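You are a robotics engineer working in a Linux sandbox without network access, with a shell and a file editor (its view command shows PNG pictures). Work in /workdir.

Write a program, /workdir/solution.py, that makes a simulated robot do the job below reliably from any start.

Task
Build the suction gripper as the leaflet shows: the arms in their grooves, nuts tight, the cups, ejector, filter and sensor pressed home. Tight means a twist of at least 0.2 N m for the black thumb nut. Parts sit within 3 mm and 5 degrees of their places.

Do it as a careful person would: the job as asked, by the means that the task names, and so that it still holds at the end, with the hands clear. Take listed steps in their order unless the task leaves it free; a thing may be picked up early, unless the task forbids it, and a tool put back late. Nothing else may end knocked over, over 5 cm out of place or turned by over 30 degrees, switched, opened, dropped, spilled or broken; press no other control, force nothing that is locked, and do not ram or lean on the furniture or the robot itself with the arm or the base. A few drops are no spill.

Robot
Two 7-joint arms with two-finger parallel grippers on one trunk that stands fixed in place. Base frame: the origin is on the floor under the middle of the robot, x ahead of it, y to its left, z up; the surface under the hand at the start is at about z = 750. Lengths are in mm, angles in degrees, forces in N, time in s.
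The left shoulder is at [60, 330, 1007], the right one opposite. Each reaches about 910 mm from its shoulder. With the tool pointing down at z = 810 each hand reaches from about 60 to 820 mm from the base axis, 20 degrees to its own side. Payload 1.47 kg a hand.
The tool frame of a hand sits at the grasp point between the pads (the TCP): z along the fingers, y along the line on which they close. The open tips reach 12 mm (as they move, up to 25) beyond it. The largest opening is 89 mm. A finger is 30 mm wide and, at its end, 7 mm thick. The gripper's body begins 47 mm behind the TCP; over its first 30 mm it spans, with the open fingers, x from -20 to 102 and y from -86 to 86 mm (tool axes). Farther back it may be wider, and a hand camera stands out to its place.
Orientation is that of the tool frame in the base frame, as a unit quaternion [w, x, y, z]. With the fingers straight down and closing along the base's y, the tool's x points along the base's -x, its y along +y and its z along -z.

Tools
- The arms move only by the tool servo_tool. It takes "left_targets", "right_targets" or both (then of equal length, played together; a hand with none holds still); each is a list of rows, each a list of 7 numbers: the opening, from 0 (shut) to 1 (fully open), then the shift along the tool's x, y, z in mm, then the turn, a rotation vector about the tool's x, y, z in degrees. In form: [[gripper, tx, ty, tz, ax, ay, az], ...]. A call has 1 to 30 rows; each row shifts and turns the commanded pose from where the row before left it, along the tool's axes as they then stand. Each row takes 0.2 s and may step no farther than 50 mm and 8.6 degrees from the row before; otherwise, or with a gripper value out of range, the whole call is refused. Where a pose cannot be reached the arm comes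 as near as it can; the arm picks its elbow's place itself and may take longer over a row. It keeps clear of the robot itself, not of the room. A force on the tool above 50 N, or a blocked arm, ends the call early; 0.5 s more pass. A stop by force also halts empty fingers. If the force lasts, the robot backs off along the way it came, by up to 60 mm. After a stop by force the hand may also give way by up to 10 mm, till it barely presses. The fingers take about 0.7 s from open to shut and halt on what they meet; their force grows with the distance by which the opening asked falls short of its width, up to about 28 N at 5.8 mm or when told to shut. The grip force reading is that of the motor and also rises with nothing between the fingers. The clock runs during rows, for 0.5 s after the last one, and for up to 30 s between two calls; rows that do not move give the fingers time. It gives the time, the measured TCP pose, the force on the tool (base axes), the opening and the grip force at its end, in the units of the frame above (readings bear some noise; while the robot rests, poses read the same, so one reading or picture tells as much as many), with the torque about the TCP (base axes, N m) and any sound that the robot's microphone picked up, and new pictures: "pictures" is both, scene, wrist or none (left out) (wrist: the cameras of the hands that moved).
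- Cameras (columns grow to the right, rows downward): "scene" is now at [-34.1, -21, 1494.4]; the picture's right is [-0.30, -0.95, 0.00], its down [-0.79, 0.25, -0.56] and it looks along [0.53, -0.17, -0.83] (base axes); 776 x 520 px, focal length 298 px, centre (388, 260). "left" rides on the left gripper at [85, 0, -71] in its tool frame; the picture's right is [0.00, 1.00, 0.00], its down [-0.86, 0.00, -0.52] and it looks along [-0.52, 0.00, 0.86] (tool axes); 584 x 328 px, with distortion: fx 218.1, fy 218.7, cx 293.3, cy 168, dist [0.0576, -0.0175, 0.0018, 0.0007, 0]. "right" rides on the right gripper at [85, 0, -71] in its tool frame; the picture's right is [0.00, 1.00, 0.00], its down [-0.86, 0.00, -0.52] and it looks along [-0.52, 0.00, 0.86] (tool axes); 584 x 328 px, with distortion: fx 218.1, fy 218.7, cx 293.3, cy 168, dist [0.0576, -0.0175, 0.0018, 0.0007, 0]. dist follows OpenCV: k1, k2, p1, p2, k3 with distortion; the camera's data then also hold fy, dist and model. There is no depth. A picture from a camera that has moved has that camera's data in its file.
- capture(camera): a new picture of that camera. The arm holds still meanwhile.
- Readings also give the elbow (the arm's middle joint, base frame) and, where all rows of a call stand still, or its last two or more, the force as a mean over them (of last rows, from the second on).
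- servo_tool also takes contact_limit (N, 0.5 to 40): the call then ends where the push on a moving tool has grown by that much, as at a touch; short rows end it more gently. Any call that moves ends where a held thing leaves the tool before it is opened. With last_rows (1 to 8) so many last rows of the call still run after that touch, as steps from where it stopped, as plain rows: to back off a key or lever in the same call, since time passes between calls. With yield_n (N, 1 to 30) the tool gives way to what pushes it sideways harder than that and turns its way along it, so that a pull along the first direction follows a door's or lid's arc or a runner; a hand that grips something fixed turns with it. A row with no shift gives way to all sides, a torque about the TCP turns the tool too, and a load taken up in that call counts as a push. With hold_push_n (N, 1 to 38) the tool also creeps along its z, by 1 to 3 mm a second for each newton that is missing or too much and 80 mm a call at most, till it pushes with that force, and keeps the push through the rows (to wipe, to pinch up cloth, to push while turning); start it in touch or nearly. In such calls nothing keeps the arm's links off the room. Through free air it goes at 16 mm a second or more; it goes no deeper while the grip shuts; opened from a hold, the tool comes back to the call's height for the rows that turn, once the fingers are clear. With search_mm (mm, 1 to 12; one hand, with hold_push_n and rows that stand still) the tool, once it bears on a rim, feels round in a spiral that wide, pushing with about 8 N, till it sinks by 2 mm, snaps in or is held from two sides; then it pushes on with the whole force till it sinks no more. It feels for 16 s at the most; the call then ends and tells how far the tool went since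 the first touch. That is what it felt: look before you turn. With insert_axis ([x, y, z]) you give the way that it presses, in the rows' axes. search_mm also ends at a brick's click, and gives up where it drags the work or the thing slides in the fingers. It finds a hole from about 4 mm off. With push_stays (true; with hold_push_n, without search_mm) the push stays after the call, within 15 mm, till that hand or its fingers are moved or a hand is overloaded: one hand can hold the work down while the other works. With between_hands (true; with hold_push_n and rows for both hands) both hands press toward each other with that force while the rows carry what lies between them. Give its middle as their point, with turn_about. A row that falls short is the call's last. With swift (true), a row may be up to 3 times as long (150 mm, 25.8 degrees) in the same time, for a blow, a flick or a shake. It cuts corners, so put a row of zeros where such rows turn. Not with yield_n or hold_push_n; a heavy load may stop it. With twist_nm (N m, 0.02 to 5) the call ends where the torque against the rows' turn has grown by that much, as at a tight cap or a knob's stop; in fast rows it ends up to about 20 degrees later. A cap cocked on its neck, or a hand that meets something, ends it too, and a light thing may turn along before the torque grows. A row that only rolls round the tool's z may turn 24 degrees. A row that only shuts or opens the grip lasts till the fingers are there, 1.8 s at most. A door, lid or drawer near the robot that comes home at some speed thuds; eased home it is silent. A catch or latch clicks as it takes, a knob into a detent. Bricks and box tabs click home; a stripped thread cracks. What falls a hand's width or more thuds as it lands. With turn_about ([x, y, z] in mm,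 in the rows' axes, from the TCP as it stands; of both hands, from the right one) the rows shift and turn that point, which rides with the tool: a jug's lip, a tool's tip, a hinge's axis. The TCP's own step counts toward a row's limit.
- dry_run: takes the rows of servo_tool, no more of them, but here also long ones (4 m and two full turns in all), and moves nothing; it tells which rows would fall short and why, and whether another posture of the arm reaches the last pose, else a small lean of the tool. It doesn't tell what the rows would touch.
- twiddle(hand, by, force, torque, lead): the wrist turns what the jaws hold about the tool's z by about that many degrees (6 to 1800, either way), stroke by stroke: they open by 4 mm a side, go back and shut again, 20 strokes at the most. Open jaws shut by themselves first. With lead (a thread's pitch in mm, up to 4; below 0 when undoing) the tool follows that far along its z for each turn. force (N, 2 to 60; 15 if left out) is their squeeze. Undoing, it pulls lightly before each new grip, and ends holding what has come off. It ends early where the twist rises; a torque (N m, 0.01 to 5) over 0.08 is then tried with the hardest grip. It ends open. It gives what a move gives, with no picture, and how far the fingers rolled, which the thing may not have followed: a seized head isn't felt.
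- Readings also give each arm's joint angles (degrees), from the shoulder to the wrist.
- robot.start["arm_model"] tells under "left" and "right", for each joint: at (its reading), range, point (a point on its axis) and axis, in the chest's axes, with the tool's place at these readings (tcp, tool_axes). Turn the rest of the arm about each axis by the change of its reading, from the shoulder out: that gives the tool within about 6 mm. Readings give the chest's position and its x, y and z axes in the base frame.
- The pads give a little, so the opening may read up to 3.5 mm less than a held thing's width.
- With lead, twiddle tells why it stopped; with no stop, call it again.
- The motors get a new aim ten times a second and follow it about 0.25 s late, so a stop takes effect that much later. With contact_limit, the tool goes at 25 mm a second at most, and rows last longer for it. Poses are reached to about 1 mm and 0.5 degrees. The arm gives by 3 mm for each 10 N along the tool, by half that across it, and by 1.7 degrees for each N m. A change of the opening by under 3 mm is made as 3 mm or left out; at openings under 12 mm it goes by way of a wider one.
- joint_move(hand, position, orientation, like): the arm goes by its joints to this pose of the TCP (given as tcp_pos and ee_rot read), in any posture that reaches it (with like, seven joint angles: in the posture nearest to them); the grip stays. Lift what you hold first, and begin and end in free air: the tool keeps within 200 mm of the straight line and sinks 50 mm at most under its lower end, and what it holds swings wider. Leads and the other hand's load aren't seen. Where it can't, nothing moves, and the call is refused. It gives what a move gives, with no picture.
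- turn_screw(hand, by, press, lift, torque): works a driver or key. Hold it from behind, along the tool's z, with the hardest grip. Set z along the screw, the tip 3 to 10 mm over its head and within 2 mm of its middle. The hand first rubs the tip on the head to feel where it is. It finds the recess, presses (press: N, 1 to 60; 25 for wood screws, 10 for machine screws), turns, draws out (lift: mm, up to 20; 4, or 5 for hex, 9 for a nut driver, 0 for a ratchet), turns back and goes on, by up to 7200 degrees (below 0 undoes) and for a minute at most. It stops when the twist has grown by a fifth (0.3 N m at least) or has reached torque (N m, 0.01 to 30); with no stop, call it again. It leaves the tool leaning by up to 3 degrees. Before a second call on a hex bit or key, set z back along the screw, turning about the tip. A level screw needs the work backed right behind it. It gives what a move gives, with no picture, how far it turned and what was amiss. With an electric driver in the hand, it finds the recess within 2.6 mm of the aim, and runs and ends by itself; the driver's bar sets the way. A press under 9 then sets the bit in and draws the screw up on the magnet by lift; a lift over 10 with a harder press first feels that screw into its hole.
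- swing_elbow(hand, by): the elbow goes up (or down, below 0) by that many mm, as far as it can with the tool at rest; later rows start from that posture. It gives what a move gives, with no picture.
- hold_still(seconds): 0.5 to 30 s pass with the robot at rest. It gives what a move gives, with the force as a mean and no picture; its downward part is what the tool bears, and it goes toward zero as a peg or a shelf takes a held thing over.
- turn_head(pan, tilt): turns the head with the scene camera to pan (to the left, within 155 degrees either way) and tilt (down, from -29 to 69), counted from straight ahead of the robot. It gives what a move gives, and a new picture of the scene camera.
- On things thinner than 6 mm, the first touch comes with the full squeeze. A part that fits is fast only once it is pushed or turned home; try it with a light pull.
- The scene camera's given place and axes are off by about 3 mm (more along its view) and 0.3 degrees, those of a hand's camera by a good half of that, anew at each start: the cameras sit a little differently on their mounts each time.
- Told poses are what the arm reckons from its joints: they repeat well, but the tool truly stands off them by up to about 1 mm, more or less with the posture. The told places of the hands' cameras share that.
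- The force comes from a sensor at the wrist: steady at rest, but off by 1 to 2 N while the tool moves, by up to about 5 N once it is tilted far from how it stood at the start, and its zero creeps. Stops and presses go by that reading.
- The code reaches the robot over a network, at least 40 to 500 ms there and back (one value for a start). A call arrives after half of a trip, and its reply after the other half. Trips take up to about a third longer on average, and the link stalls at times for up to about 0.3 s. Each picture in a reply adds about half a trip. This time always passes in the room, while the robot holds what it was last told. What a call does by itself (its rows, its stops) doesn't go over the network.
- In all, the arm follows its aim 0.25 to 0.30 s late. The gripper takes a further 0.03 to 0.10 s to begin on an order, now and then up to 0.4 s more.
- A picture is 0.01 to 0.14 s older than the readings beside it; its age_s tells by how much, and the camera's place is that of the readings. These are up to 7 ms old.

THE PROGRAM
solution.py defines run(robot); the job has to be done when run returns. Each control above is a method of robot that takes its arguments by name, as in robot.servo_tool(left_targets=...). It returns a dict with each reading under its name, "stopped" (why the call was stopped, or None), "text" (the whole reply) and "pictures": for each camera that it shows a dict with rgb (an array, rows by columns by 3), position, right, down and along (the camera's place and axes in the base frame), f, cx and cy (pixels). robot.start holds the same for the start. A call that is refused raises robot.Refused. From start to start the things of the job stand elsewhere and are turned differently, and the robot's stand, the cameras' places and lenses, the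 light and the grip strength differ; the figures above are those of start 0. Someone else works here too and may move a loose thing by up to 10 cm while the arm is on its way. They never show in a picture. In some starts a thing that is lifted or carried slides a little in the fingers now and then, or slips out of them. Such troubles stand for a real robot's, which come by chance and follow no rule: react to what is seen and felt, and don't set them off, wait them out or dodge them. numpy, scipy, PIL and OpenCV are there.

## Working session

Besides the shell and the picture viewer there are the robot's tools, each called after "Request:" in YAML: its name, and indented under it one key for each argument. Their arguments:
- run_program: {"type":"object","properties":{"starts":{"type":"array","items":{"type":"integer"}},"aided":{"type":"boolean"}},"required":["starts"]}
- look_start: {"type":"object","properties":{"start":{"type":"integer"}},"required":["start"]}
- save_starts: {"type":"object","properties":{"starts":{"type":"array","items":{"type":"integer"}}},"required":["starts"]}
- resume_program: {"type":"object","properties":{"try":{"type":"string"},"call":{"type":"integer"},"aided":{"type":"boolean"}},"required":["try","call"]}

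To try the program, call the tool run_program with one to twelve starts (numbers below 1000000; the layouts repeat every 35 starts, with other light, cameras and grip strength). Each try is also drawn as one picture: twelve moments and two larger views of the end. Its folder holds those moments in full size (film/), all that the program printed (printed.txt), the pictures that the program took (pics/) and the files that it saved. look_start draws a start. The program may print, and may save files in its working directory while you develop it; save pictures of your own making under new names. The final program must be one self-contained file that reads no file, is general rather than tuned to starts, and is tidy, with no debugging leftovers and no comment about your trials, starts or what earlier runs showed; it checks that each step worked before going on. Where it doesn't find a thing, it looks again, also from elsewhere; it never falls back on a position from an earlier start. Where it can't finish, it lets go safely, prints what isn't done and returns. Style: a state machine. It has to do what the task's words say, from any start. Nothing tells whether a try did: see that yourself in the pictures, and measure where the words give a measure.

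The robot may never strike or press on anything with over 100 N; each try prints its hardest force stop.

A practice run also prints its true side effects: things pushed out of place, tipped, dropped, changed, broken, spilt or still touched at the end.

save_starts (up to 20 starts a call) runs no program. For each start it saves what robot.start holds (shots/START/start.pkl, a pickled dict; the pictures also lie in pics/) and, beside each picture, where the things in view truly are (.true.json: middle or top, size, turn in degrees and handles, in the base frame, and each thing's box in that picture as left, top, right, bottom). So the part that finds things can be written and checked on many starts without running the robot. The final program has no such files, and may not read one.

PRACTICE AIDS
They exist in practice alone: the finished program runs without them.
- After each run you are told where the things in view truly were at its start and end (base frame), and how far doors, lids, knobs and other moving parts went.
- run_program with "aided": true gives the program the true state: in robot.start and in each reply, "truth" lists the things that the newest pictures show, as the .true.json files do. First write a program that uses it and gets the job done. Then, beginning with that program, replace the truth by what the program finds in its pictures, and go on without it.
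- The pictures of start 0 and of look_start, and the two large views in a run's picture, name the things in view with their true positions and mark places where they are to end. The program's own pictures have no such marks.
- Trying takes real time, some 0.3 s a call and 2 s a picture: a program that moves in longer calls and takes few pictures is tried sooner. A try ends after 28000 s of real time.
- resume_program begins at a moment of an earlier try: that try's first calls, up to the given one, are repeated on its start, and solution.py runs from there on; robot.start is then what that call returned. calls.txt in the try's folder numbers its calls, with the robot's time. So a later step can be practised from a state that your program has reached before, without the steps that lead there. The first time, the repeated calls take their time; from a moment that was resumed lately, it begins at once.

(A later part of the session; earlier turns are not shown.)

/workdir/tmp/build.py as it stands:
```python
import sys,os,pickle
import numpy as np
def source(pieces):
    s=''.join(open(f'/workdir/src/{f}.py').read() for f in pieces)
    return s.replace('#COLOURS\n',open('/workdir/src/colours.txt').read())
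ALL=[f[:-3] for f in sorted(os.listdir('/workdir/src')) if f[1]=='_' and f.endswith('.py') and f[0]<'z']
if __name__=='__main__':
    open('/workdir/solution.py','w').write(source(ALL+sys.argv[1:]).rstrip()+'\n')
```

```bash
cd /workdir; cat src/f_plan.py src/z_debug.py
```

```text
# ---------------------------------------------------------------- planning

TIP = 25.0          # how far the fingers reach beyond the TCP when they hold a part
HOVER = 55.0        # from how far off a grasp is looked at
STOPOVER = 10.0     # the cost of setting a part down for a new grip


def thinned(points, spacing):
    return points[np.unique(np.round(points / spacing), axis=0, return_index=True)[1]]


@functools.lru_cache(maxsize=None)
def gripper_points(width):
    """Points on the fingertips, on the rest of the gripper, and on the wrist."""
    tips = jaws(width).skin(5.5)
    rest = np.r_[jaws(width).skin(12), PALM.skin(16)]
    wrist = grid((-100, -50, 0, 50, 100), (-30, 30), (-200, -250))
    return thinned(tips[tips[:, 2] > -15], 3), thinned(rest[rest[:, 2] < -8], 9), wrist


class Room:
    """What the gripper has to keep clear of: with a margin or, snugly, with hardly any and brushing the cloth."""

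    def __init__(self, world, without, more=()):
        self.reliefs = {snug: [world.relief(without, snug).plus(more).widened(by) for by in margins]
                        for snug, margins in ((False, (4, 10, 30)), (True, (2, 6, 26)))}

    def gaps(self, tools, width, snug, least, target=()):
        """How far the gripper is above things at each pose; it isn't worked out in full under least.
        The target counts for the fingertips alone, without a margin round it."""
        reliefs = [self.reliefs[snug][0].plus(target), *self.reliefs[snug][1:]]
        gaps = np.full(len(tools), np.inf)
        for relief, points, spare in zip(reliefs, gripper_points(round(width)), (0, 3, 20)):
            todo = np.flatnonzero(gaps >= least)
            for batch in np.array_split(todo, len(todo) // 400 + 1):
                gaps[batch] = np.minimum(gaps[batch], relief.gaps(tools[batch](points)).min(-1) - spare)
        return gaps


@dataclass
class Hold:
    """A way for a hand to hold a part at some pose."""
    cost: float
    side: str
    tool: Pose
    grip: Pose              # the tool in the part's frame
    joints: np.ndarray
    opening: float

    @property
    def hover(self):
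        return self.tool.shifted(HOVER * way_out(self.tool))


def way_out(tool):
    """The steepest way along which a part slides out from between the pads."""
    return unit(across(Z, tool.rot[..., 1]))


@dataclass
class Grips:
    """Poses of the tool in a part's frame, with their costs. The jaws open round the part unless they press on it."""
    kind: Kind
    tools: Pose
    costs: np.ndarray
    pressing: bool = False

    @property
    def span(self):
        return 0 if self.pressing else 2 * self.kind.solid.high[1]

    @property
    def shut(self):
        return self.kind.squashed or self.span

    def spun(self, pose):
        """The poses that look like this one, as the part is alike all round or from both ends."""
        spins = np.arange(0, 360, 180 if self.kind.is_arm else 15)
        if not self.kind.is_arm and 50 < angle(pose.axis, Z) < 130:
            pose = tumbled(self.kind, guess_of(self.kind, pose))
            spins = grid((0, 180), (0, -6, 6, -13, 13, -22, 22, -32, 32)).sum(1)
        return pose @ Pose(spin(2, spins))

    def holds(self, room, pose, least, sides=tuple(SHOULDER), bias=None):
        """For each side, the best hold with each grip on a part at this pose, as one Hold of arrays.
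        least is the gap that the fingers should keep over things."""
        tools = Pose.stack([self.spun(pose)[:, None] @ self.tools])
        lean, roll = angle(tools.axis, -Z), abs(90 - angle(tools.rot[..., 1], Z))
        costs = np.where((lean < 61.5) & (roll < 36), (lean / 40) ** 2 + (roll / 15) ** 2, np.inf)
        costs += np.resize(self.costs, len(tools))
        todo = np.flatnonzero(np.isfinite(costs))
        _, samples, groups = np.unique(np.round(np.c_[tools.rot[todo].reshape(-1, 9) * 20, tools.pos[todo] / 50]),
                                       axis=0, return_index=True, return_inverse=True)
        reach = {side: np.full(len(tools), np.inf) for side in sides}
        for side in sides:
            nearer = tools[todo[samples]].shifted(5 * unit(SHOULDER[side] - pose.pos))
            reach[side][todo] = best_posture(side, nearer, HOVER)[1][groups.ravel()]
        todo = np.flatnonzero(np.isfinite(np.min(list(reach.values()), 0)))
        openings = np.zeros(len(tools))
        tight, openings[todo] = self._tightness(room, pose, tools[todo], least)
        costs[todo] += tight
        found, count = {}, len(self.tools)
        for side in sides:
            own = np.where(np.isfinite(reach[side]), costs, np.inf) + (bias(side, tools) if bias else 0)
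            best = (own + reach[side]).reshape(-1, count).argmin(0) * count + np.arange(count)
            joints, total, todo = np.zeros((count, 7)), own[best], np.isfinite(own[best])
            joints[todo], awkward = best_posture(side, tools[best[todo]], HOVER)
            total[todo] += awkward
            found[side] = Hold(total, side, tools[best], self.tools, joints, openings[best])
        return found

    def _tightness(self, room, pose, tools, least):
        """The cost of how near to things the gripper comes at each pose, and the opening to come with."""
        costs, openings = np.full(len(tools), np.inf), np.zeros(len(tools))
        target, out, floor = [(self.kind.solid, pose)], way_out(tools), least - 1.7
        shut = room.gaps(tools, self.shut, True, floor)
        for more, snug, dearer in (22, False, 0), (11, False, 2.5), (7, True, 7):
            opening = self.span and self.span + more
            todo = np.flatnonzero((shut >= floor) & (costs > dearer))
            gaps = np.minimum(shut[todo], room.gaps(tools[todo], opening, snug, floor, target))
            for off in 15, 45:
                swept = (out[todo, 2] < 0.99) & (gaps >= floor)
                on_way = tools[todo[swept]].shifted(off * out[todo[swept]])
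                gaps[swept] = np.minimum(gaps[swept], room.gaps(on_way, opening, snug, floor, target))
            cost = dearer + 0.4 * np.maximum(least + 2.5 - gaps, 0) + 2.5 * np.maximum(least - gaps, 0)
            better = (gaps >= floor) & (cost < costs[todo])
            costs[todo[better]], openings[todo[better]] = cost[better], opening
        return costs, openings


def best_hold(holds, extra=None):
    """The cheapest of the holds, counting extra for each side and grip; None if there is none."""
    totals = {side: hold.cost + (extra[side] if extra else 0) for side, hold in holds.items()}
    side = min(totals, key=lambda side: totals[side].min())
    hold, i = holds[side], totals[side].argmin()
    if np.isfinite(totals[side][i]):
        return Hold(totals[side][i], side, hold.tool[i], hold.grip[i], hold.joints[i], hold.opening[i])


def pinch(kind, tool):
    """Shuts the pads on a part from a pose in its frame: gives the centred pose and what it costs to carry
    the part so, or None if the pads would have no sure hold."""
    skin = kind.solid.skin(1.5)
    points = tool.inverse()(skin)
    x, y, z = points.T
    inset = np.minimum(15 - abs(x), np.minimum(TIP - z, z - TIP + 36))
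    crest = (skin[:, 2] <= 14) | (abs(skin[:, 1]) < 0.1) if kind.is_arm else abs(skin[:, 0]) < 0.1
    patches, reaches, depth = [], [], np.inf
    for side in y, -y:
        reaches.append(min(side[inset > -3.5].max(initial=-99), kind.squashed / 2 or 99))
        touching = crest & (inset > 2) & (side > reaches[-1] - (0.4 if kind.is_arm else 1))
        patches.append(points[touching][:, ::2])
        depth = min(depth, inset[touching].max(initial=0))
    if not depth or ((z < -40) & (abs(y) < 60) & (x > -45) & (x < 115)).any():
        return None
    centres = np.array([patch.mean(0) for patch in patches])
    skew = norm(centres[0] - centres[1]) / sum(reaches)
    if not 0 <= skew < 0.5:
        return None
    centre, shift = centres.mean(0), (reaches[0] - reaches[1]) / 2
    extent = min(3.5 * norm(patch.std(0)) for patch in patches)
    lever = norm(tool.inverse()(kind.solid.middle) - vec(centre[0], shift, centre[1]))
    cost = 10 / (2 + extent) + 8 / depth + (lever / 30) ** 2 + (centre[0] / 10) ** 2 + 6 * skew
    return tool @ Pose(pos=shift * Y), cost


def aimed(rots, anchor, places):
    """Tool poses with each rotation that bring the anchor to each of the places (x, depth) on the pads."""
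    spots = np.c_[places[:, 0], np.zeros(len(places)), TIP - places[:, 1]]
    return Pose.stack([Pose(rots, anchor)[:, None] @ Pose(pos=-spots)])


@functools.lru_cache(maxsize=None)
def carrying_grips(kind):
    height = kind.tips + 6
    if kind.is_arm:
        lean, roll = grid(np.arange(-45, 46, 15), np.arange(-45, 46, 15)).T
        tools = [aimed(spin(1, 180 + lean) @ spin(0, roll), vec(x, 0, height), grid([0], np.arange(0, 16, 3)))
                 for x in (0, -35, 35)]
        yaw, lean = grid((-90, 90), np.arange(-105, 106, 15)).T
        tools.append(aimed(spin(2, yaw) @ spin(1, 180 + lean), vec(kind.reach, 0, 29),
                           grid(np.arange(-12, 13, 4), np.arange(-3, 16, 2))))
    else:
        places = grid(np.arange(-15, 16, 5), np.arange(-12, 22, 3))
        places[:, 1] += places[:, 0] / 5 % 3
        tools = [aimed(spin(1, 180 + np.arange(-165, 181, 15)), height * Z, places)]
    tools, costs = zip(*filter(None, (pinch(kind, tool) for tool in Pose.stack(tools))))
    return Grips(kind, Pose.stack(tools), np.array(costs))


def turning_grips():
    """Grips with the tool's axis on a nut's."""
    leans = vec(0, -1.5, 1.5, -3, 3, -5, 5)
    return Grips(NUT, aimed(spin(1, 180 + leans), 13 * Z, grid([0], [8])), leans ** 2)


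def pressing_grips(kind):
    """Poses of the shut fingertips a little above a fitting."""
    leans = np.arange(-24, 25, 6)
    return Grips(kind, aimed(spin(1, 180 + leans), kind.solid.high[2] * Z, grid([0], [-9])), (leans / 8) ** 2, pressing=True)


def mounting_cost(kind, grips):
    """How ill the grips suit putting a part into its slot."""
    tips = grips(TIP * Z)[..., 2]
    off = grips.inverse()((kind.tips + 6) * Z)
    return ((angle(grips.axis, -Z) / kind.lean) ** 2 + ((90 - angle(grips.rot[..., 1], Z)) / 6) ** 2
            + ((tips - kind.tips) / 6) ** 2 + (off[..., 0] / 12) ** 2 + (off[..., 1] / 6) ** 2)


@dataclass(eq=False)
class Stop:
    """A place to let a part go: a slot, or a free spot where it then comes to rest."""
    pose: Pose
    rest: Pose
    slot: Slot = None
    cost: float = 0.0       # of all that remains to be done from there


class Route:
    """The cheapest way to get a part into a slot, with stops for new grips where they pay; or, with no slot,
    to get it out of the way. Further stops are only weighed while the way is dear without them."""

    def __init__(self, world, part, slot, bias):
        self.world, self.part, self.slot, self.bias = world, part, slot, bias
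        self.grips = carrying_grips(part.kind)
        self.room = Room(world, [part])
        self.stops, self.stages = [], 0
        self.onward = {side: np.full(len(self.grips.tools), np.inf) for side in SHOULDER}

    def free_spot(self):
        """A place on the bare table before the board with room round it."""
        relief, table = self.world.relief([self.part]), self.world.board.pos[2] - BOARD_THICKNESS
        spots = grid(np.arange(320, 471, 10), np.arange(-350, 351, 10), [table])
        size = norm(self.part.kind.solid.high - self.part.kind.solid.low) / 2
        worth = -0.1 * norm(spots - vec(420, 0 if self.slot else -300, table))
        for over, margin, weight in (1, 15, 4), (BOARD_THICKNESS + 1, 70, 1):
            room = cv2.distanceTransform((relief.heights < table + over).view(np.uint8), cv2.DIST_L2, 5) * Relief.CELL
            worth += weight * np.minimum(room.ravel()[relief.cells(spots)], size + margin)
        return spots[worth.argmax()]

    def rests(self, upright):
        """Yields, for each way to leave the part standing or lying, the stops that end in it."""
        kind, world, spot = self.part.kind, self.world, self.free_spot()

        def resting(yaw, tilt, drop=0):
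            pose = tumbled(kind, np.r_[spot, yaw, (0, tilt) if kind.is_arm else (tilt, 0)])
            return pose.shifted((spot[2] + drop - pose(kind.solid.skin(1.5))[:, 2].min()) * Z)

        if upright and kind in FITTINGS:
            taken = [other.pose.pos for other in world.parts]
            for socket in world.sockets:
                if norm(taken - world.seat(socket).pos).min() > 25:
                    yield [Stop(world.seat(socket), world.seat(socket), socket)]
        elif upright:
            for yaw in (0, 90) if kind.is_arm else (0,):
                yield [Stop(resting(yaw, tilt, abs(tilt) / 8), resting(yaw, 0), cost=(tilt / 15) ** 2)
                       for tilt in ((0, -12, 12, -24, 24) if kind.is_arm else (0,))]
        elif not kind.is_arm:
            tilt = max(rest for rest in kind.rests if rest < 180)
            for yaw in range(30, 360, 60):
                yield [Stop(resting(yaw, tilt + more), resting(yaw, tilt), cost=more / 6) for more in (0, 12)]

    def deepen(self):
        """Weighs the next stops: the slot itself, then standing rests, then lying ones."""
        self.stages += 1
        stops = []
        if self.stages == 1 and self.slot:
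            stops = [Stop(self.world.seat(self.slot), self.world.seat(self.slot), self.slot)]
        for group in self.rests(self.stages == 2) if self.stages > 1 else ():
            cost = 3.0 * self.stages
            if self.slot:
                again = best_hold(self.grips.holds(self.room, group[0].rest, 2.2), self.onward)
                cost = STOPOVER + again.cost if again else np.inf
            for stop in group if np.isfinite(cost) else ():
                stop.cost += cost
                stops.append(stop)
        for stop in stops:
            for side, hold in self.placings(stop, self.grips.tools, 1).items():
                self.onward[side] = np.minimum(self.onward[side], hold.cost)
        self.stops += stops

    def placings(self, stop, tools, least, sides=tuple(SHOULDER)):
        kind = self.part.kind
        costs = stop.cost + (mounting_cost(kind, tools) if stop.slot else np.zeros(len(tools)))
        return Grips(kind, tools, costs).holds(self.room, stop.pose, least, sides, self.bias)

    def enough(self, hold):
        return self.stages == 3 or hold and hold.cost < 6 + (STOPOVER + 5) * self.stages

    def pick(self):
        """The best hold on the part as it lies, or None."""
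        holds = self.grips.holds(Room(self.world, [self.part]), self.part.pose, 2.2, bias=self.bias)
        while best_hold(holds) and not self.enough(best_hold(holds, self.onward)):
            self.deepen()
        return best_hold(holds, self.onward)

    def place(self, side, grip):
        """The best stop for the part as a hand now holds it, and the hold there; None if there is none."""
        options = []
        while True:
            options += [(stop, best_hold(self.placings(stop, grip[None], 0, [side])))
                        for stop in self.stops[len(options):]]
            best = min((option for option in options if option[1]), key=lambda option: option[1].cost, default=None)
            if self.enough(best and best[1]):
                return best
            self.deepen()


def will_be_shadowed(world, part):
    """Whether the part will be hard to get at once those before it are mounted."""
    last = max(number for number, slot in enumerate(world.slots) if slot.kind is part.kind)
    ghosts = [(slot.kind.solid, world.seat(slot)) for slot in world.slots[:last] if not slot.part]
    if min((norm(across(pose(solid.skin(5)) - part.middle, Z)).min() for solid, pose in ghosts), default=999) > 110:
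        return False
    now, later = (best_hold(carrying_grips(part.kind).holds(Room(world, world.loose(), things), part.pose, 2.2))
                  for things in ([], ghosts))
    return bool(now) and (not later or later.cost > now.cost + 5)


def lies_on(upper, lower):
    def overhang(one, other):
        points = one.pose(one.kind.solid.skin(3))
        gaps = Relief.level(0).plus([other.thing]).gaps(points)
        return ((gaps > -1) & (gaps < 60)).sum()

    return norm(upper.middle - lower.middle) < 180 and overhang(upper, lower) > max(10, overhang(lower, upper))


def errands(world, slot):
    """Yields what may be done next toward filling a slot, the most fitting first: (part, the slot) to mount
    a part, or (part, None) to put one aside."""
    loose = sorted(world.loose(), key=lambda part: -part.middle[1])
    for part in loose:
        part.stays_free = part.stays_free or not will_be_shadowed(world, part)
        if not part.stays_free:
            yield part, slot if part.kind is slot.kind else None
    wanted = [part for part in loose if part.kind is slot.kind]
    for part in wanted:
        burdens = [other for other in loose if other is not part and lies_on(other, part)]
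        for other in burdens:
            yield other, slot if other.kind is slot.kind else None
        yield part, slot
    for part in wanted:
        distances = {other: norm(other.pose(other.kind.solid.skin(5)) - part.middle).min() for other in loose}
        yield from ((other, None) for other in sorted(loose, key=distances.get) if distances[other] < 90)


class Pilot:
    """Takes the hands through free air; the idle one waits at its side."""
    LIFTS = grid((0, 60), (0,), (60, 130, 200))

    def __init__(self, world, hands):
        self.world, self.hands = world, hands

    @staticmethod
    def outward(hand):
        return vec(1, 1 if hand.side == 'left' else -1, 1)

    def park(self, hand):
        pose = Pose(spin(2, 180 + 40 * self.outward(hand)[1]) @ DOWN, vec(300, 560, 1080) * self.outward(hand))
        if norm(hand.pose.pos - pose.pos) > 20:
            self.fly(hand, pose, best_posture(hand.side, pose[None])[0][0])

    def travel(self, hand, goal, like, load=None):
        for other in self.hands.values():
            if other is not hand:
                self.park(other)
        self.fly(hand, goal, like, load)

    def lifted(self, hand, pose, like):
        """Postures with the tool above a pose, some of them drawn toward the shoulder."""
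        back = unit(across(SHOULDER[hand.side] - pose.pos, Z))
        return list(postures_near(hand.side, pose.shifted(self.LIFTS[:, :1] * back + self.LIFTS[:, 2:] * Z), like))

    def fly(self, hand, goal, like, load=None):
        """Goes to goal by the cheapest of some ways over postures above its two ends and one high up."""
        end = postures_near(hand.side, goal[None], like)
        if not len(end):
            raise Mishap(f'the {hand.side} hand can not reach its aim')
        home = Pose(spin(2, 180) @ DOWN, vec(400, 220, 1100) * self.outward(hand))
        layers = [[hand.joints], self.lifted(hand, hand.pose, hand.joints), list(best_posture(hand.side, home[None])[0]),
                  self.lifted(hand, goal, end[0]), list(end)]
        relief = self.world.relief([load])
        reliefs = relief.widened(4), relief.widened(24)
        points = thinned(np.vstack(gripper_points(round(hand.width))), 10)
        if load:
            points = np.r_[points, thinned((hand.pose.inverse() @ load.pose)(load.kind.solid.skin(5)), 7)]
        ways = [(0.0, layers[0])]
        for layer in layers[1:]:
            ways += [min(((cost + self.leg_cost(hand, way[-1], joints, points, reliefs), way + [joints])
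                          for cost, way in ways), key=lambda pair: pair[0]) for joints in layer]
        cost, way = ways[-1]
        if not np.isfinite(cost):
            raise Mishap(f'the {hand.side} hand has no free way to its aim')
        for joints in way[1:]:
            hand.swing(forward(hand.side, joints)[0], joints)

    @staticmethod
    def leg_cost(hand, start, end, points, reliefs):
        """The cost of a move by the joints: inf if it would touch things or stray too far."""
        change = abs(end - start).max()
        tools = forward(hand.side, np.linspace(start, end, int(min(change, 60)) + 4))[0]
        line = tools.pos[-1] - tools.pos[0]
        along = np.clip(dot(tools.pos - tools.pos[0], line) / max(dot(line, line), 1), 0, 1)
        strays = norm(tools.pos - tools.pos[0] - along[:, None] * line).max()
        if strays > 180 or tools.pos[:, 2].min() < tools.pos[(0, -1), 2].min() - 42:
            return np.inf
        points = tools(points)
        close, wide = (relief.gaps(points).min(-1) for relief in reliefs)
        if close.min() < min(10, close[0] - 1, close[-1] - 1):
            return np.inf
        steps = norm(np.diff(points[:, ::20], axis=0)).max(-1)
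        return 1 + change / 60 + np.clip(1 - wide[1:] / 30, 0, 1) @ steps / 20

# ======== debugging wrapper (not part of the final program)
import os,pickle,time,builtins,traceback
np.set_printoptions(precision=1,suppress=True,linewidth=200)
OPT=eval(open('/workdir/tmp/opt.txt').read())
_log=open('log.txt','w');_looks=open('looks.pkl','wb');_t0=time.time();JOB=None;NCALL=[0];NLOOK=[0];TRUTH=[None]
def log(*a): builtins.print(*a,file=_log,flush=True)
def print(*a): log('PRINT',*a);builtins.print(*a) if 'in place' not in a[0] else 0
KIND_OF={'long silver arm':LONG_ARM,'short black arm':SHORT_ARM,'black thumb nut':NUT,'blue bellows cup':BLUE_CUP,'orange flat cup':ORANGE_CUP,'red ejector':EJECTOR,'white filter':FILTER,'green vacuum sensor':SENSOR}
_call=Link.call
def _logged(self,name,**k):
    NCALL[0]+=1;t=self.reply['time_s']
    if name=='twiddle' and OPT.get('notwiddle'): NCALL[0]-=1;return dict(stopped='torque')
    r=_call(self,name,**k)
    if name=='capture': TRUTH[0]=r.get('truth');_logged.pic=r['pictures'][k['camera']];return r
    side=k.get('hand') or ('left' if 'left_targets' in k else 'right');rows=k.get(side+'_targets')
    txt=[l for l in r['text'].split('\n') if not any(l.startswith(p) for p in('left','right','time_s','chest','head','truth','stopped:'))]
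    txt=' | '.join(txt).replace('the force on the tool changed by as much as was asked; the commanded pose now lies on the row\'s line, as far along as the tool got','TOUCH').replace('; the commanded pose is now the measured one','')[:200]
    log('  #%d'%NCALL[0],name[:5],side[0],'' if rows is None else 'n%d d%s'%(len(rows),JOB.hands[side].aim.rot@np.sum(rows,0)[1:4]),'T%.1f'%(r['time_s']-t),'p',np.array(r[side+'_tcp_pos']),'F',np.array(r[side+'_force']),'w',r[side+'_grip_width'],txt)
    return r
Link.call=_logged
def _p(p): return None if p is None else (np.array(p.rot),np.array(p.pos))
def _state(j):
    w=j.world;sl=w.slots+w.sockets
    return dict(board=_p(w.board),body=_p(w.body),leaflet=_p(w.leaflet),parts=[(KINDS.index(p.kind),_p(p.pose),sl.index(p.slot) if p.slot else None) for p in w.parts],
      flags=[(s.fast,s.done) for s in sl],part=w.parts.index(j.part) if j.part in w.parts else None,held=_p(j.held),side=j.hand.side,width=j.hand.width,cams={s:(_p(h.camera),h.tint) for s,h in j.hands.items()},
      slot=sl.index(j.slot) if j.slot else None,stop=sl.index(j.stop.slot) if j.stop and j.stop.slot else None,state=j.now,call=NCALL[0],truth=TRUTH[0])
_look=Job.look
def _look2(self):
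    v=_look(self);d=_state(self);pic=dict(_logged.pic);pic['rgb']=cv2.imencode('.png',np.ascontiguousarray(pic['rgb']))[1];d['picture']=pic
    pickle.dump(d,_looks);_looks.flush();log('  #%d look %d'%(NCALL[0],NLOOK[0]));NLOOK[0]+=1;return v
Job.look=_look2
def vs_truth(part,pose=None):
    pose=pose or part.pose;m=pose(part.kind.solid.middle);T=[t for t in TRUTH[0] or [] if KIND_OF.get(t['name']) is part.kind and 'centre' in t]
    s='est %s tilt %.1f yaw %.1f'%(m,angle(pose.axis,Z),guess_of(part.kind,pose)[3])
    if T: t=min(T,key=lambda t:norm(m-t['centre']));s+=' | true err %s tilt %s yaw %s'%(m-t['centre'],t['tilt'],t['yaw'])
    return s
def _wrap(cls,name,after):
    f=getattr(cls,name)
    def g(self,*a,**k):
        t=time.process_time();r=f(self,*a,**k);s=after(self,r,*a,**k)
        if s: log('     ',name,s,'(%.1fs)'%(time.process_time()-t))
        return r
    setattr(cls,name,g)
def _hold(h): return 'none' if not h else '%s c%.1f lean %.0f alpha %.0f roll %.0f open %.0f at %s'%(h.side,h.cost,angle(h.tool.axis,-Z),angle(h.grip.axis,-Z),90-angle(h.tool.rot[:,1],Z),h.opening,h.tool.pos)
_wrap(World,'trace',lambda w,r,part,*a,**k:'%s q%.1f %s'%(part.kind.name,r[1],vs_truth(part,r[0])))
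_wrap(World,'refresh',lambda w,r,part,v:'%s %s %s'%(part.kind.name,r,vs_truth(part)))
_wrap(World,'follow_body',lambda w,r,v:'%s %s yaw %.2f'%(r,w.body.pos,bearing(w.body.rot[:,0])))
_wrap(World,'follow_arm',lambda w,r,s,v:'%s %.1f'%(s.place.pos-s.seat.pos,bearing(s.place.rot[:,0])))
_wrap(World,'detect',lambda w,r,*a:'missing %s'%[(k.name,w.missing(k)) for k in KINDS if w.missing(k)])
_wrap(World,'misfit',lambda w,r,s:'%s %s %.1f'%(s.name,*r) if JOB.now!='fasten' else '')
_wrap(Route,'pick',lambda s,r:'%s %s -> %s stages %d: %s'%(s.part.kind.name,s.part.middle,s.slot and s.slot.name,s.stages,_hold(r)))
_wrap(Route,'place',lambda s,r,*a:'none' if not r else '%s tilt %.0f %s'%(r[0].slot and r[0].slot.name,angle(r[0].pose.axis,Z),_hold(r[1])))
_wrap(Job,'line_up',lambda s,r,*a:'off %.2f'%r)
def _named(name):
    f=getattr(Job,name)
    def g(self):
        self.now=name;log('%s  t=%.0f real=%.0f cpu=%.0f call=%d'%(name.upper(),self.link.reply['time_s'],time.time()-_t0,time.process_time(),NCALL[0]))
        if name=='choose': pickle.dump(_state(self),open('state_%d.pkl'%NCALL[0],'wb'))
        if name=='choose' and OPT.get('until') and self.world.slots[OPT['until']-1].done: return self.finish
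        r=f(self)
        if name=='verify' and OPT.get('notwiddle') and self.slot.kind is NUT and self.slot.fast: self.slot.done=True
        return r
    setattr(Job,name,g)
for _n in 'survey search choose approach grasp carry set_down lay_down mount verify fasten inspect recover finish'.split(): _named(_n)
def _restore(j,d):
    w=j.world;sl=w.slots+w.sockets;w.board,w.body,w.leaflet=[Pose(*d[k]) for k in('board','body','leaflet')];w.lay_out()
    for k,p,s in d['parts']: w.parts.append(Part(KINDS[k],Pose(*p)));w.put(w.parts[-1],Pose(*p),None if s is None else sl[s])
    for s,f in zip(sl,d['flags']): s.fast,s.done=f
    for s,h in j.hands.items(): h.camera,h.tint=Pose(*d['cams'][s][0]),d['cams'][s][1]
    j.hand=j.hands[d['side']];j.count['tours']=1
def run(robot):
    global JOB
    JOB=Job(robot);JOB.now='start'
    if OPT.get('resume'):
        _restore(JOB,pickle.load(open(OPT['resume'],'rb')));Job.survey=Job.choose
        for h in JOB.hands.values(): h.opening=h.width
    try: JOB.run()
    except Exception: log(traceback.format_exc());builtins.print(traceback.format_exc()[-600:])
    log('END t=%.0f real=%.0f cpu=%.0f'%(JOB.link.reply['time_s'],time.time()-_t0,time.process_time()))
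```

```bash
cd /workdir; sleep 240; tail -n +31 tmp/p1.txt | cut -c1-330; tail -n +27 tmp/p2.txt | cut -c1-330; ps aux | grep plan.py | head -3
```

```text
   left arm                     |ASIDE blue cup [739 -60 774] t0 r lean15 a 15 op52 c 8.9 -> rest0 15 |ASIDE blue cup [ 784 -126  766] t0 r lean15 a 15 op52 c 8.8 -> rest0 15 | [655 300 788] t0 l lean 0 a  0 op42 c 2.6 -> slot  0 8s
   far cup of the right arm     | [ 821 -340  766] t180 r lean45 a135 op52 c36.9 -> rest95 40 | [400   0 763] t83 r lean53 a 30 op52 c16.8 -> slot 30 9s
   ejector                      | [ 579 -194  767] t90 r lean13 a 90 op29 c40.5 -> rest90  0 | [400   0 759] t90 l lean60 a 30 op40 c18.6 -> slot 30 |F l6 8s
   filter                       | [ 479 -421  761] t90 r lean 0 a 90 op29 c37.3 -> rest89  1 | [400   0 761] t89 r lean59 a 30 op44 c17.4 -> slot 30 |F l0 10s
layout 13 [640. -70.]
   left arm                     |ASIDE blue cup [745 -27 774] t0 l lean15 a 15 op52 c 8.7 -> rest0 15 | [655 250 788] t0 l lean 0 a  0 op42 c 2.7 -> slot  0 9s
   right arm                    |ASIDE short arm [662 150 787] t54 l lean39 a 15 op42 c 9.9 -> rest0 15 | [655 126 788] t0 r lean15 a 15 op27 c20.7 -> slot 15 3s
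layout 14 [ 640. -120.]
layout 15 [ 640. -120.]
   left arm                     | [761 -32 780] t0 l lean30 a 30 op42 c22.1 -> rest0 30 |ASIDE blue cup [ 787 -182  766] t0 r lean15 a 15 op52 c 8.6 -> rest0 15 | [626 228 788] t0 l lean 0 a  0 op42 c 2.7 -> slot  0 9s
   near cup of the right arm    | [ 825 -430  766] t180 r lean45 a135 op52 c36.2 -> rest95 40 | [400   0 763] t83 r lean53 a 30 op52 c16.1 -> slot 30 9s
layout 29 [690. -70.]
   left arm                     |ASIDE blue cup [850 -99 766] t0 r lean30 a 30 op52 c10.3 -> rest0 30 |ASIDE blue cup [ 867 -154  771] t149 r lean35 a120 op52 c18.6 -> rest83 37 |ASIDE ejector [ 760 -279  767] t90 r lean16 a105 op40 c19.5 -> rest90 16 | [717 286 780] t0 l lean 0 a  0 op42 c 4.7 -> slot  0 18s
layout 30 [640. -70.]
   far cup of the right arm     | [ 820 -384  766] t180 r lean45 a135 op52 c37.7 -> rest95 40 | [400   0 763] t83 r lean53 a 30 op52 c17.6 -> slot 30 9s
layout 31 [ 640. -120.]
   left arm                     |ASIDE sensor [ 521 -238  770] t90 r lean 0 a 90 op46 c12.5 -> rest90  6 |ASIDE ejector [ 575 -280  767] t90 r lean60 a 30 op29 c27.2 -> sock 30 | [591 274 772] t48 l lean18 a 30 op27 c25.8 -> rest0 30 | [340 -50 772] t0 l lean 0 a  0 op42 c 3.0 -> slot  0 19s
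layout 32 [ 640. -120.]
   ejector                      |(none [ 726. -169.  767.]) |(none [ 726. -169.  767.]) |NO PICK |F r0 1s
   sensor                       | [ 458 -511  767] t180 r lean45 a135 op46 c38.6 -> rest102 33 | [410   0 762] t90 r lean60 a 30 op46 c18.4 -> slot 30 |F r0 11s
agent     4282  0.0  0.0   3748  2320 ?        R    15:37   0:00 grep plan.py
```

```bash
cd /workdir; sleep 100; pkill -f plan.py; grep -h -B1 "NO PICK" tmp/p1.txt tmp/p2.txt | cut -c1-200; tail -n 3 tmp/p1.txt | cut -c1-200; tail -n 3 tmp/p2.txt | cut -c1-200; echo "dict(notwiddle=True,until=4)" > tmp/opt.txt; python tmp/build.py z_debug
```

```text
   left arm                     |ASIDE blue cup [ 769 -157  774] t0 r lean30 a 30 op52 c 9.0 -> rest0 30 | [717 237 780] t0 l lean 0 a  0 op42 c 3.7 -> slot  0 10s
   near cup of the middle arm   |(none [ 577. -505.  762.]) |(none [ 577. -505.  762.]) |NO PICK 1s
--
   left arm                     |ASIDE blue cup [762 -96 774] t0 l lean30 a 30 op52 c 9.0 -> rest0 30 | [633 319 789] t25 l lean26 a  0 op31 c 8.6 -> slot  0 6s
   ejector                      |(none [ 855. -252.  759.]) |(none [ 855. -252.  759.]) |NO PICK |F l6 1s
--
layout 32 [ 640. -120.]
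   ejector                      |(none [ 726. -169.  767.]) |(none [ 726. -169.  767.]) |NO PICK |F r0 1s
--
   left arm                     |ASIDE ejector [ 546 -147  767] t90 r lean16 a105 op29 c19.7 -> rest90 15 | [663 269 788] t0 l lean 0 a  0 op42 c 2.7 -> slot  0 11s
   near cup of the right arm    |(none [ 816. -105.  771.]) |(none [ 816. -105.  771.]) |NO PICK 13s
layout 34 [ 640. -120.]
   middle arm                   |(none [721.  94. 776.]) |(none [721.  94. 776.]) |NO PICK 5s
   ejector                      | [ 801 -316  759] t90 r lean13 a 90 op29 c39.1 -> rest90  0 | [400   0 759] t90 l lean60 a 30 op40 c18.2 -> slot 30 |F r0 9s
layout 17 [ 640. -120.]
   left arm                     |ASIDE blue cup [793 -23 766] t0 l lean30 a 30 op52 c 8.7 -> rest0 30 |ASIDE ejector [ 733 -226  767] t90 r lean 0 a 90 op40 c16.5 -> rest90  6 | [655 200 788] t0 l lea
   near cup of the right arm    |(none [ 816. -105.  771.]) |(none [ 816. -105.  771.]) |NO PICK 13s
layout 34 [ 640. -120.]
   middle arm                   |(none [721.  94. 776.]) |(none [721.  94. 776.]) |NO PICK 5s
```

Request:
run_program:
  starts: [26,22]
  aided: true

```text
start 26: the program ran to its end; ended at 541 s after 271 calls; force stops 0; side effects: none; picture: runs/012_start26/film.png
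truly, at the start (base frame, mm): long silver arm middle [655.0, 250.0, 788.0], turned -90.0 degrees; short black arm middle [655.0, 188.0, 788.0], turned -90.0 degrees; long silver arm middle [655.0, 126.0, 788.0], turned -90.0 degrees; black thumb nut middle [478.0, 112.0, 767.0], turned 50.0 degrees; blue bellows cup middle [664.0, -291.0, 774.0], turned -50.0 degrees; blue bellows cup middle [790.0, -13.0, 766.0], turned 91.0 degrees; black thumb nut middle [505.0, 235.0, 767.0], turned 141.0 degrees; orange flat cup middle [584.0, -310.0, 770.0], turned -1.0 degrees; orange flat cup middle [773.0, -460.0, 762.0], turned -49.0 degrees; black thumb nut middle [493.0, 42.0, 767.0], turned 8.0 degrees; blue bellows cup middle [696.0, -424.0, 774.0], turned 142.0 degrees; blue bellows cup middle [634.0, -405.0, 774.0], turned -33.0 degrees; red ejector middle [656.0, -239.0, 767.0], turned 158.0 degrees; white filter middle [521.0, -121.0, 769.0], turned 4.0 degrees; green vacuum sensor middle [441.0, -225.0, 762.0], turned 12.0 degrees; white antistatic t-shirt middle [598.0, -571.0, 793.0], its own corners (two of the hem, then the upper outer ends) [[473.0, -577.0, 759.0], [618.0, -554.0, 752.0], [501.0, -676.0, 753.0], [516.0, -508.0, 751.0]], the middle of its top edge [725.0, -599.0, 763.0], 13% lying open
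truly, at the end (base frame, mm): long silver arm middle [640.0, 42.0, 847.0], turned -90.0 degrees; short black arm middle [640.0, -70.0, 847.0], turned -90.0 degrees; long silver arm middle [640.0, -182.0, 847.0], turned -90.0 degrees; black thumb nut middle [478.0, 112.0, 767.0], turned 50.0 degrees; blue bellows cup middle [664.0, -291.0, 774.0], turned -50.0 degrees; blue bellows cup middle [790.0, -13.0, 766.0], turned 91.0 degrees; black thumb nut middle [640.0, 42.0, 854.0], turned 133.0 degrees; orange flat cup middle [584.0, -310.0, 770.0], turned -1.0 degrees; orange flat cup middle [773.0, -460.0, 762.0], turned -49.0 degrees; black thumb nut middle [493.0, 42.0, 767.0], turned 8.0 degrees; blue bellows cup middle [696.0, -424.0, 774.0], turned 142.0 degrees; blue bellows cup middle [634.0, -405.0, 774.0], turned -33.0 degrees; red ejector middle [411.0, -341.0, 759.0], turned -120.0 degrees; white filter middle [521.0, -119.0, 769.0], turned 93.0 degrees; green vacuum sensor middle [441.0, -225.0, 762.0], turned 51.0 degrees; white antistatic t-shirt middle [598.0, -571.0, 793.0], its own corners (two of the hem, then the upper outer ends) [[473.0, -577.0, 759.0], [618.0, -554.0, 752.0], [501.0, -676.0, 753.0], [516.0, -508.0, 751.0]], the middle of its top edge [725.0, -599.0, 763.0], 13% lying open
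the long arm is not in the fingers.
the long arm is not in the fingers.
the long arm is not in the fingers.
the long arm is not in the fingers.
the long arm is not in the fingers.
the long arm is not in the fingers.
the long arm is not in the fingers.
Not done: right nut, middle nut, far cup of the left arm, near cup of the left arm, far cup of the right arm, near cup of the right arm, far cup of the middle arm, near cup of the middle arm, ejector, filter, sensor.

start 22: the program ran to its end; ended at 246 s after 148 calls; force stops 0; side effects: none; picture: runs/012_start22/film.png
truly, at the start (base frame, mm): long silver arm middle [655.0, 150.0, 788.0], turned -90.0 degrees; short black arm middle [655.0, 88.0, 788.0], turned -90.0 degrees; long silver arm middle [655.0, 26.0, 788.0], turned -90.0 degrees; black thumb nut middle [485.0, -159.0, 767.0], turned -7.0 degrees; blue bellows cup middle [798.0, -313.0, 766.0], turned 98.0 degrees; blue bellows cup middle [760.0, -234.0, 774.0], turned -10.0 degrees; black thumb nut middle [528.0, 47.0, 767.0], turned -179.0 degrees; orange flat cup middle [759.0, -558.0, 762.0], turned 73.0 degrees; orange flat cup middle [632.0, -519.0, 770.0], turned 170.0 degrees; black thumb nut middle [380.0, -122.0, 759.0], turned -164.0 degrees; blue bellows cup middle [690.0, -482.0, 774.0], turned -106.0 degrees; blue bellows cup middle [599.0, -445.0, 774.0], turned 66.0 degrees; red ejector middle [548.0, -177.0, 767.0], turned -1.0 degrees; white filter middle [538.0, -534.0, 769.0], turned -66.0 degrees; green vacuum sensor middle [486.0, -375.0, 770.0], turned 179.0 degrees; white antistatic t-shirt middle [598.0, -671.0, 793.0], its own corners (two of the hem, then the upper outer ends) [[473.0, -677.0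, 759.0], [618.0, -654.0, 752.0], [501.0, -776.0, 753.0], [516.0, -608.0, 751.0]], the middle of its top edge [725.0, -699.0, 763.0], 13% lying open
truly, at the end (base frame, mm): long silver arm middle [640.0, -58.0, 847.0], turned -90.0 degrees; short black arm middle [640.0, -170.0, 847.0], turned -89.0 degrees; long silver arm middle [640.0, -282.0, 847.0], turned -90.0 degrees; black thumb nut middle [485.0, -159.0, 767.0], turned -7.0 degrees; blue bellows cup middle [798.0, -313.0, 766.0], turned 98.0 degrees; blue bellows cup middle [400.0, -300.0, 766.0], turned 107.0 degrees; black thumb nut middle [640.0, -58.0, 854.0], turned -173.0 degrees; orange flat cup middle [759.0, -558.0, 762.0], turned 73.0 degrees; orange flat cup middle [632.0, -519.0, 770.0], turned 170.0 degrees; black thumb nut middle [380.0, -122.0, 759.0], turned -164.0 degrees; blue bellows cup middle [690.0, -482.0, 774.0], turned -106.0 degrees; blue bellows cup middle [599.0, -445.0, 774.0], turned 66.0 degrees; red ejector middle [548.0, -180.0, 767.0], turned -91.0 degrees; white filter middle [539.0, -533.0, 769.0], turned 21.0 degrees; green vacuum sensor middle [486.0, -377.0, 770.0], turned -91.0 degrees; white antistatic t-shirt middle [598.0, -671.0, 793.0], its own corners (two of the hem, then the upper outer ends) [[473.0, -677.0, 759.0], [618.0, -654.0, 752.0], [501.0, -776.0, 753.0], [516.0, -608.0, 751.0]], the middle of its top edge [725.0, -699.0, 763.0], 13% lying open
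Not done: right nut, middle nut, far cup of the left arm, near cup of the left arm, far cup of the right arm, near cup of the right arm, far cup of the middle arm, near cup of the middle arm, ejector, filter, sensor.
```

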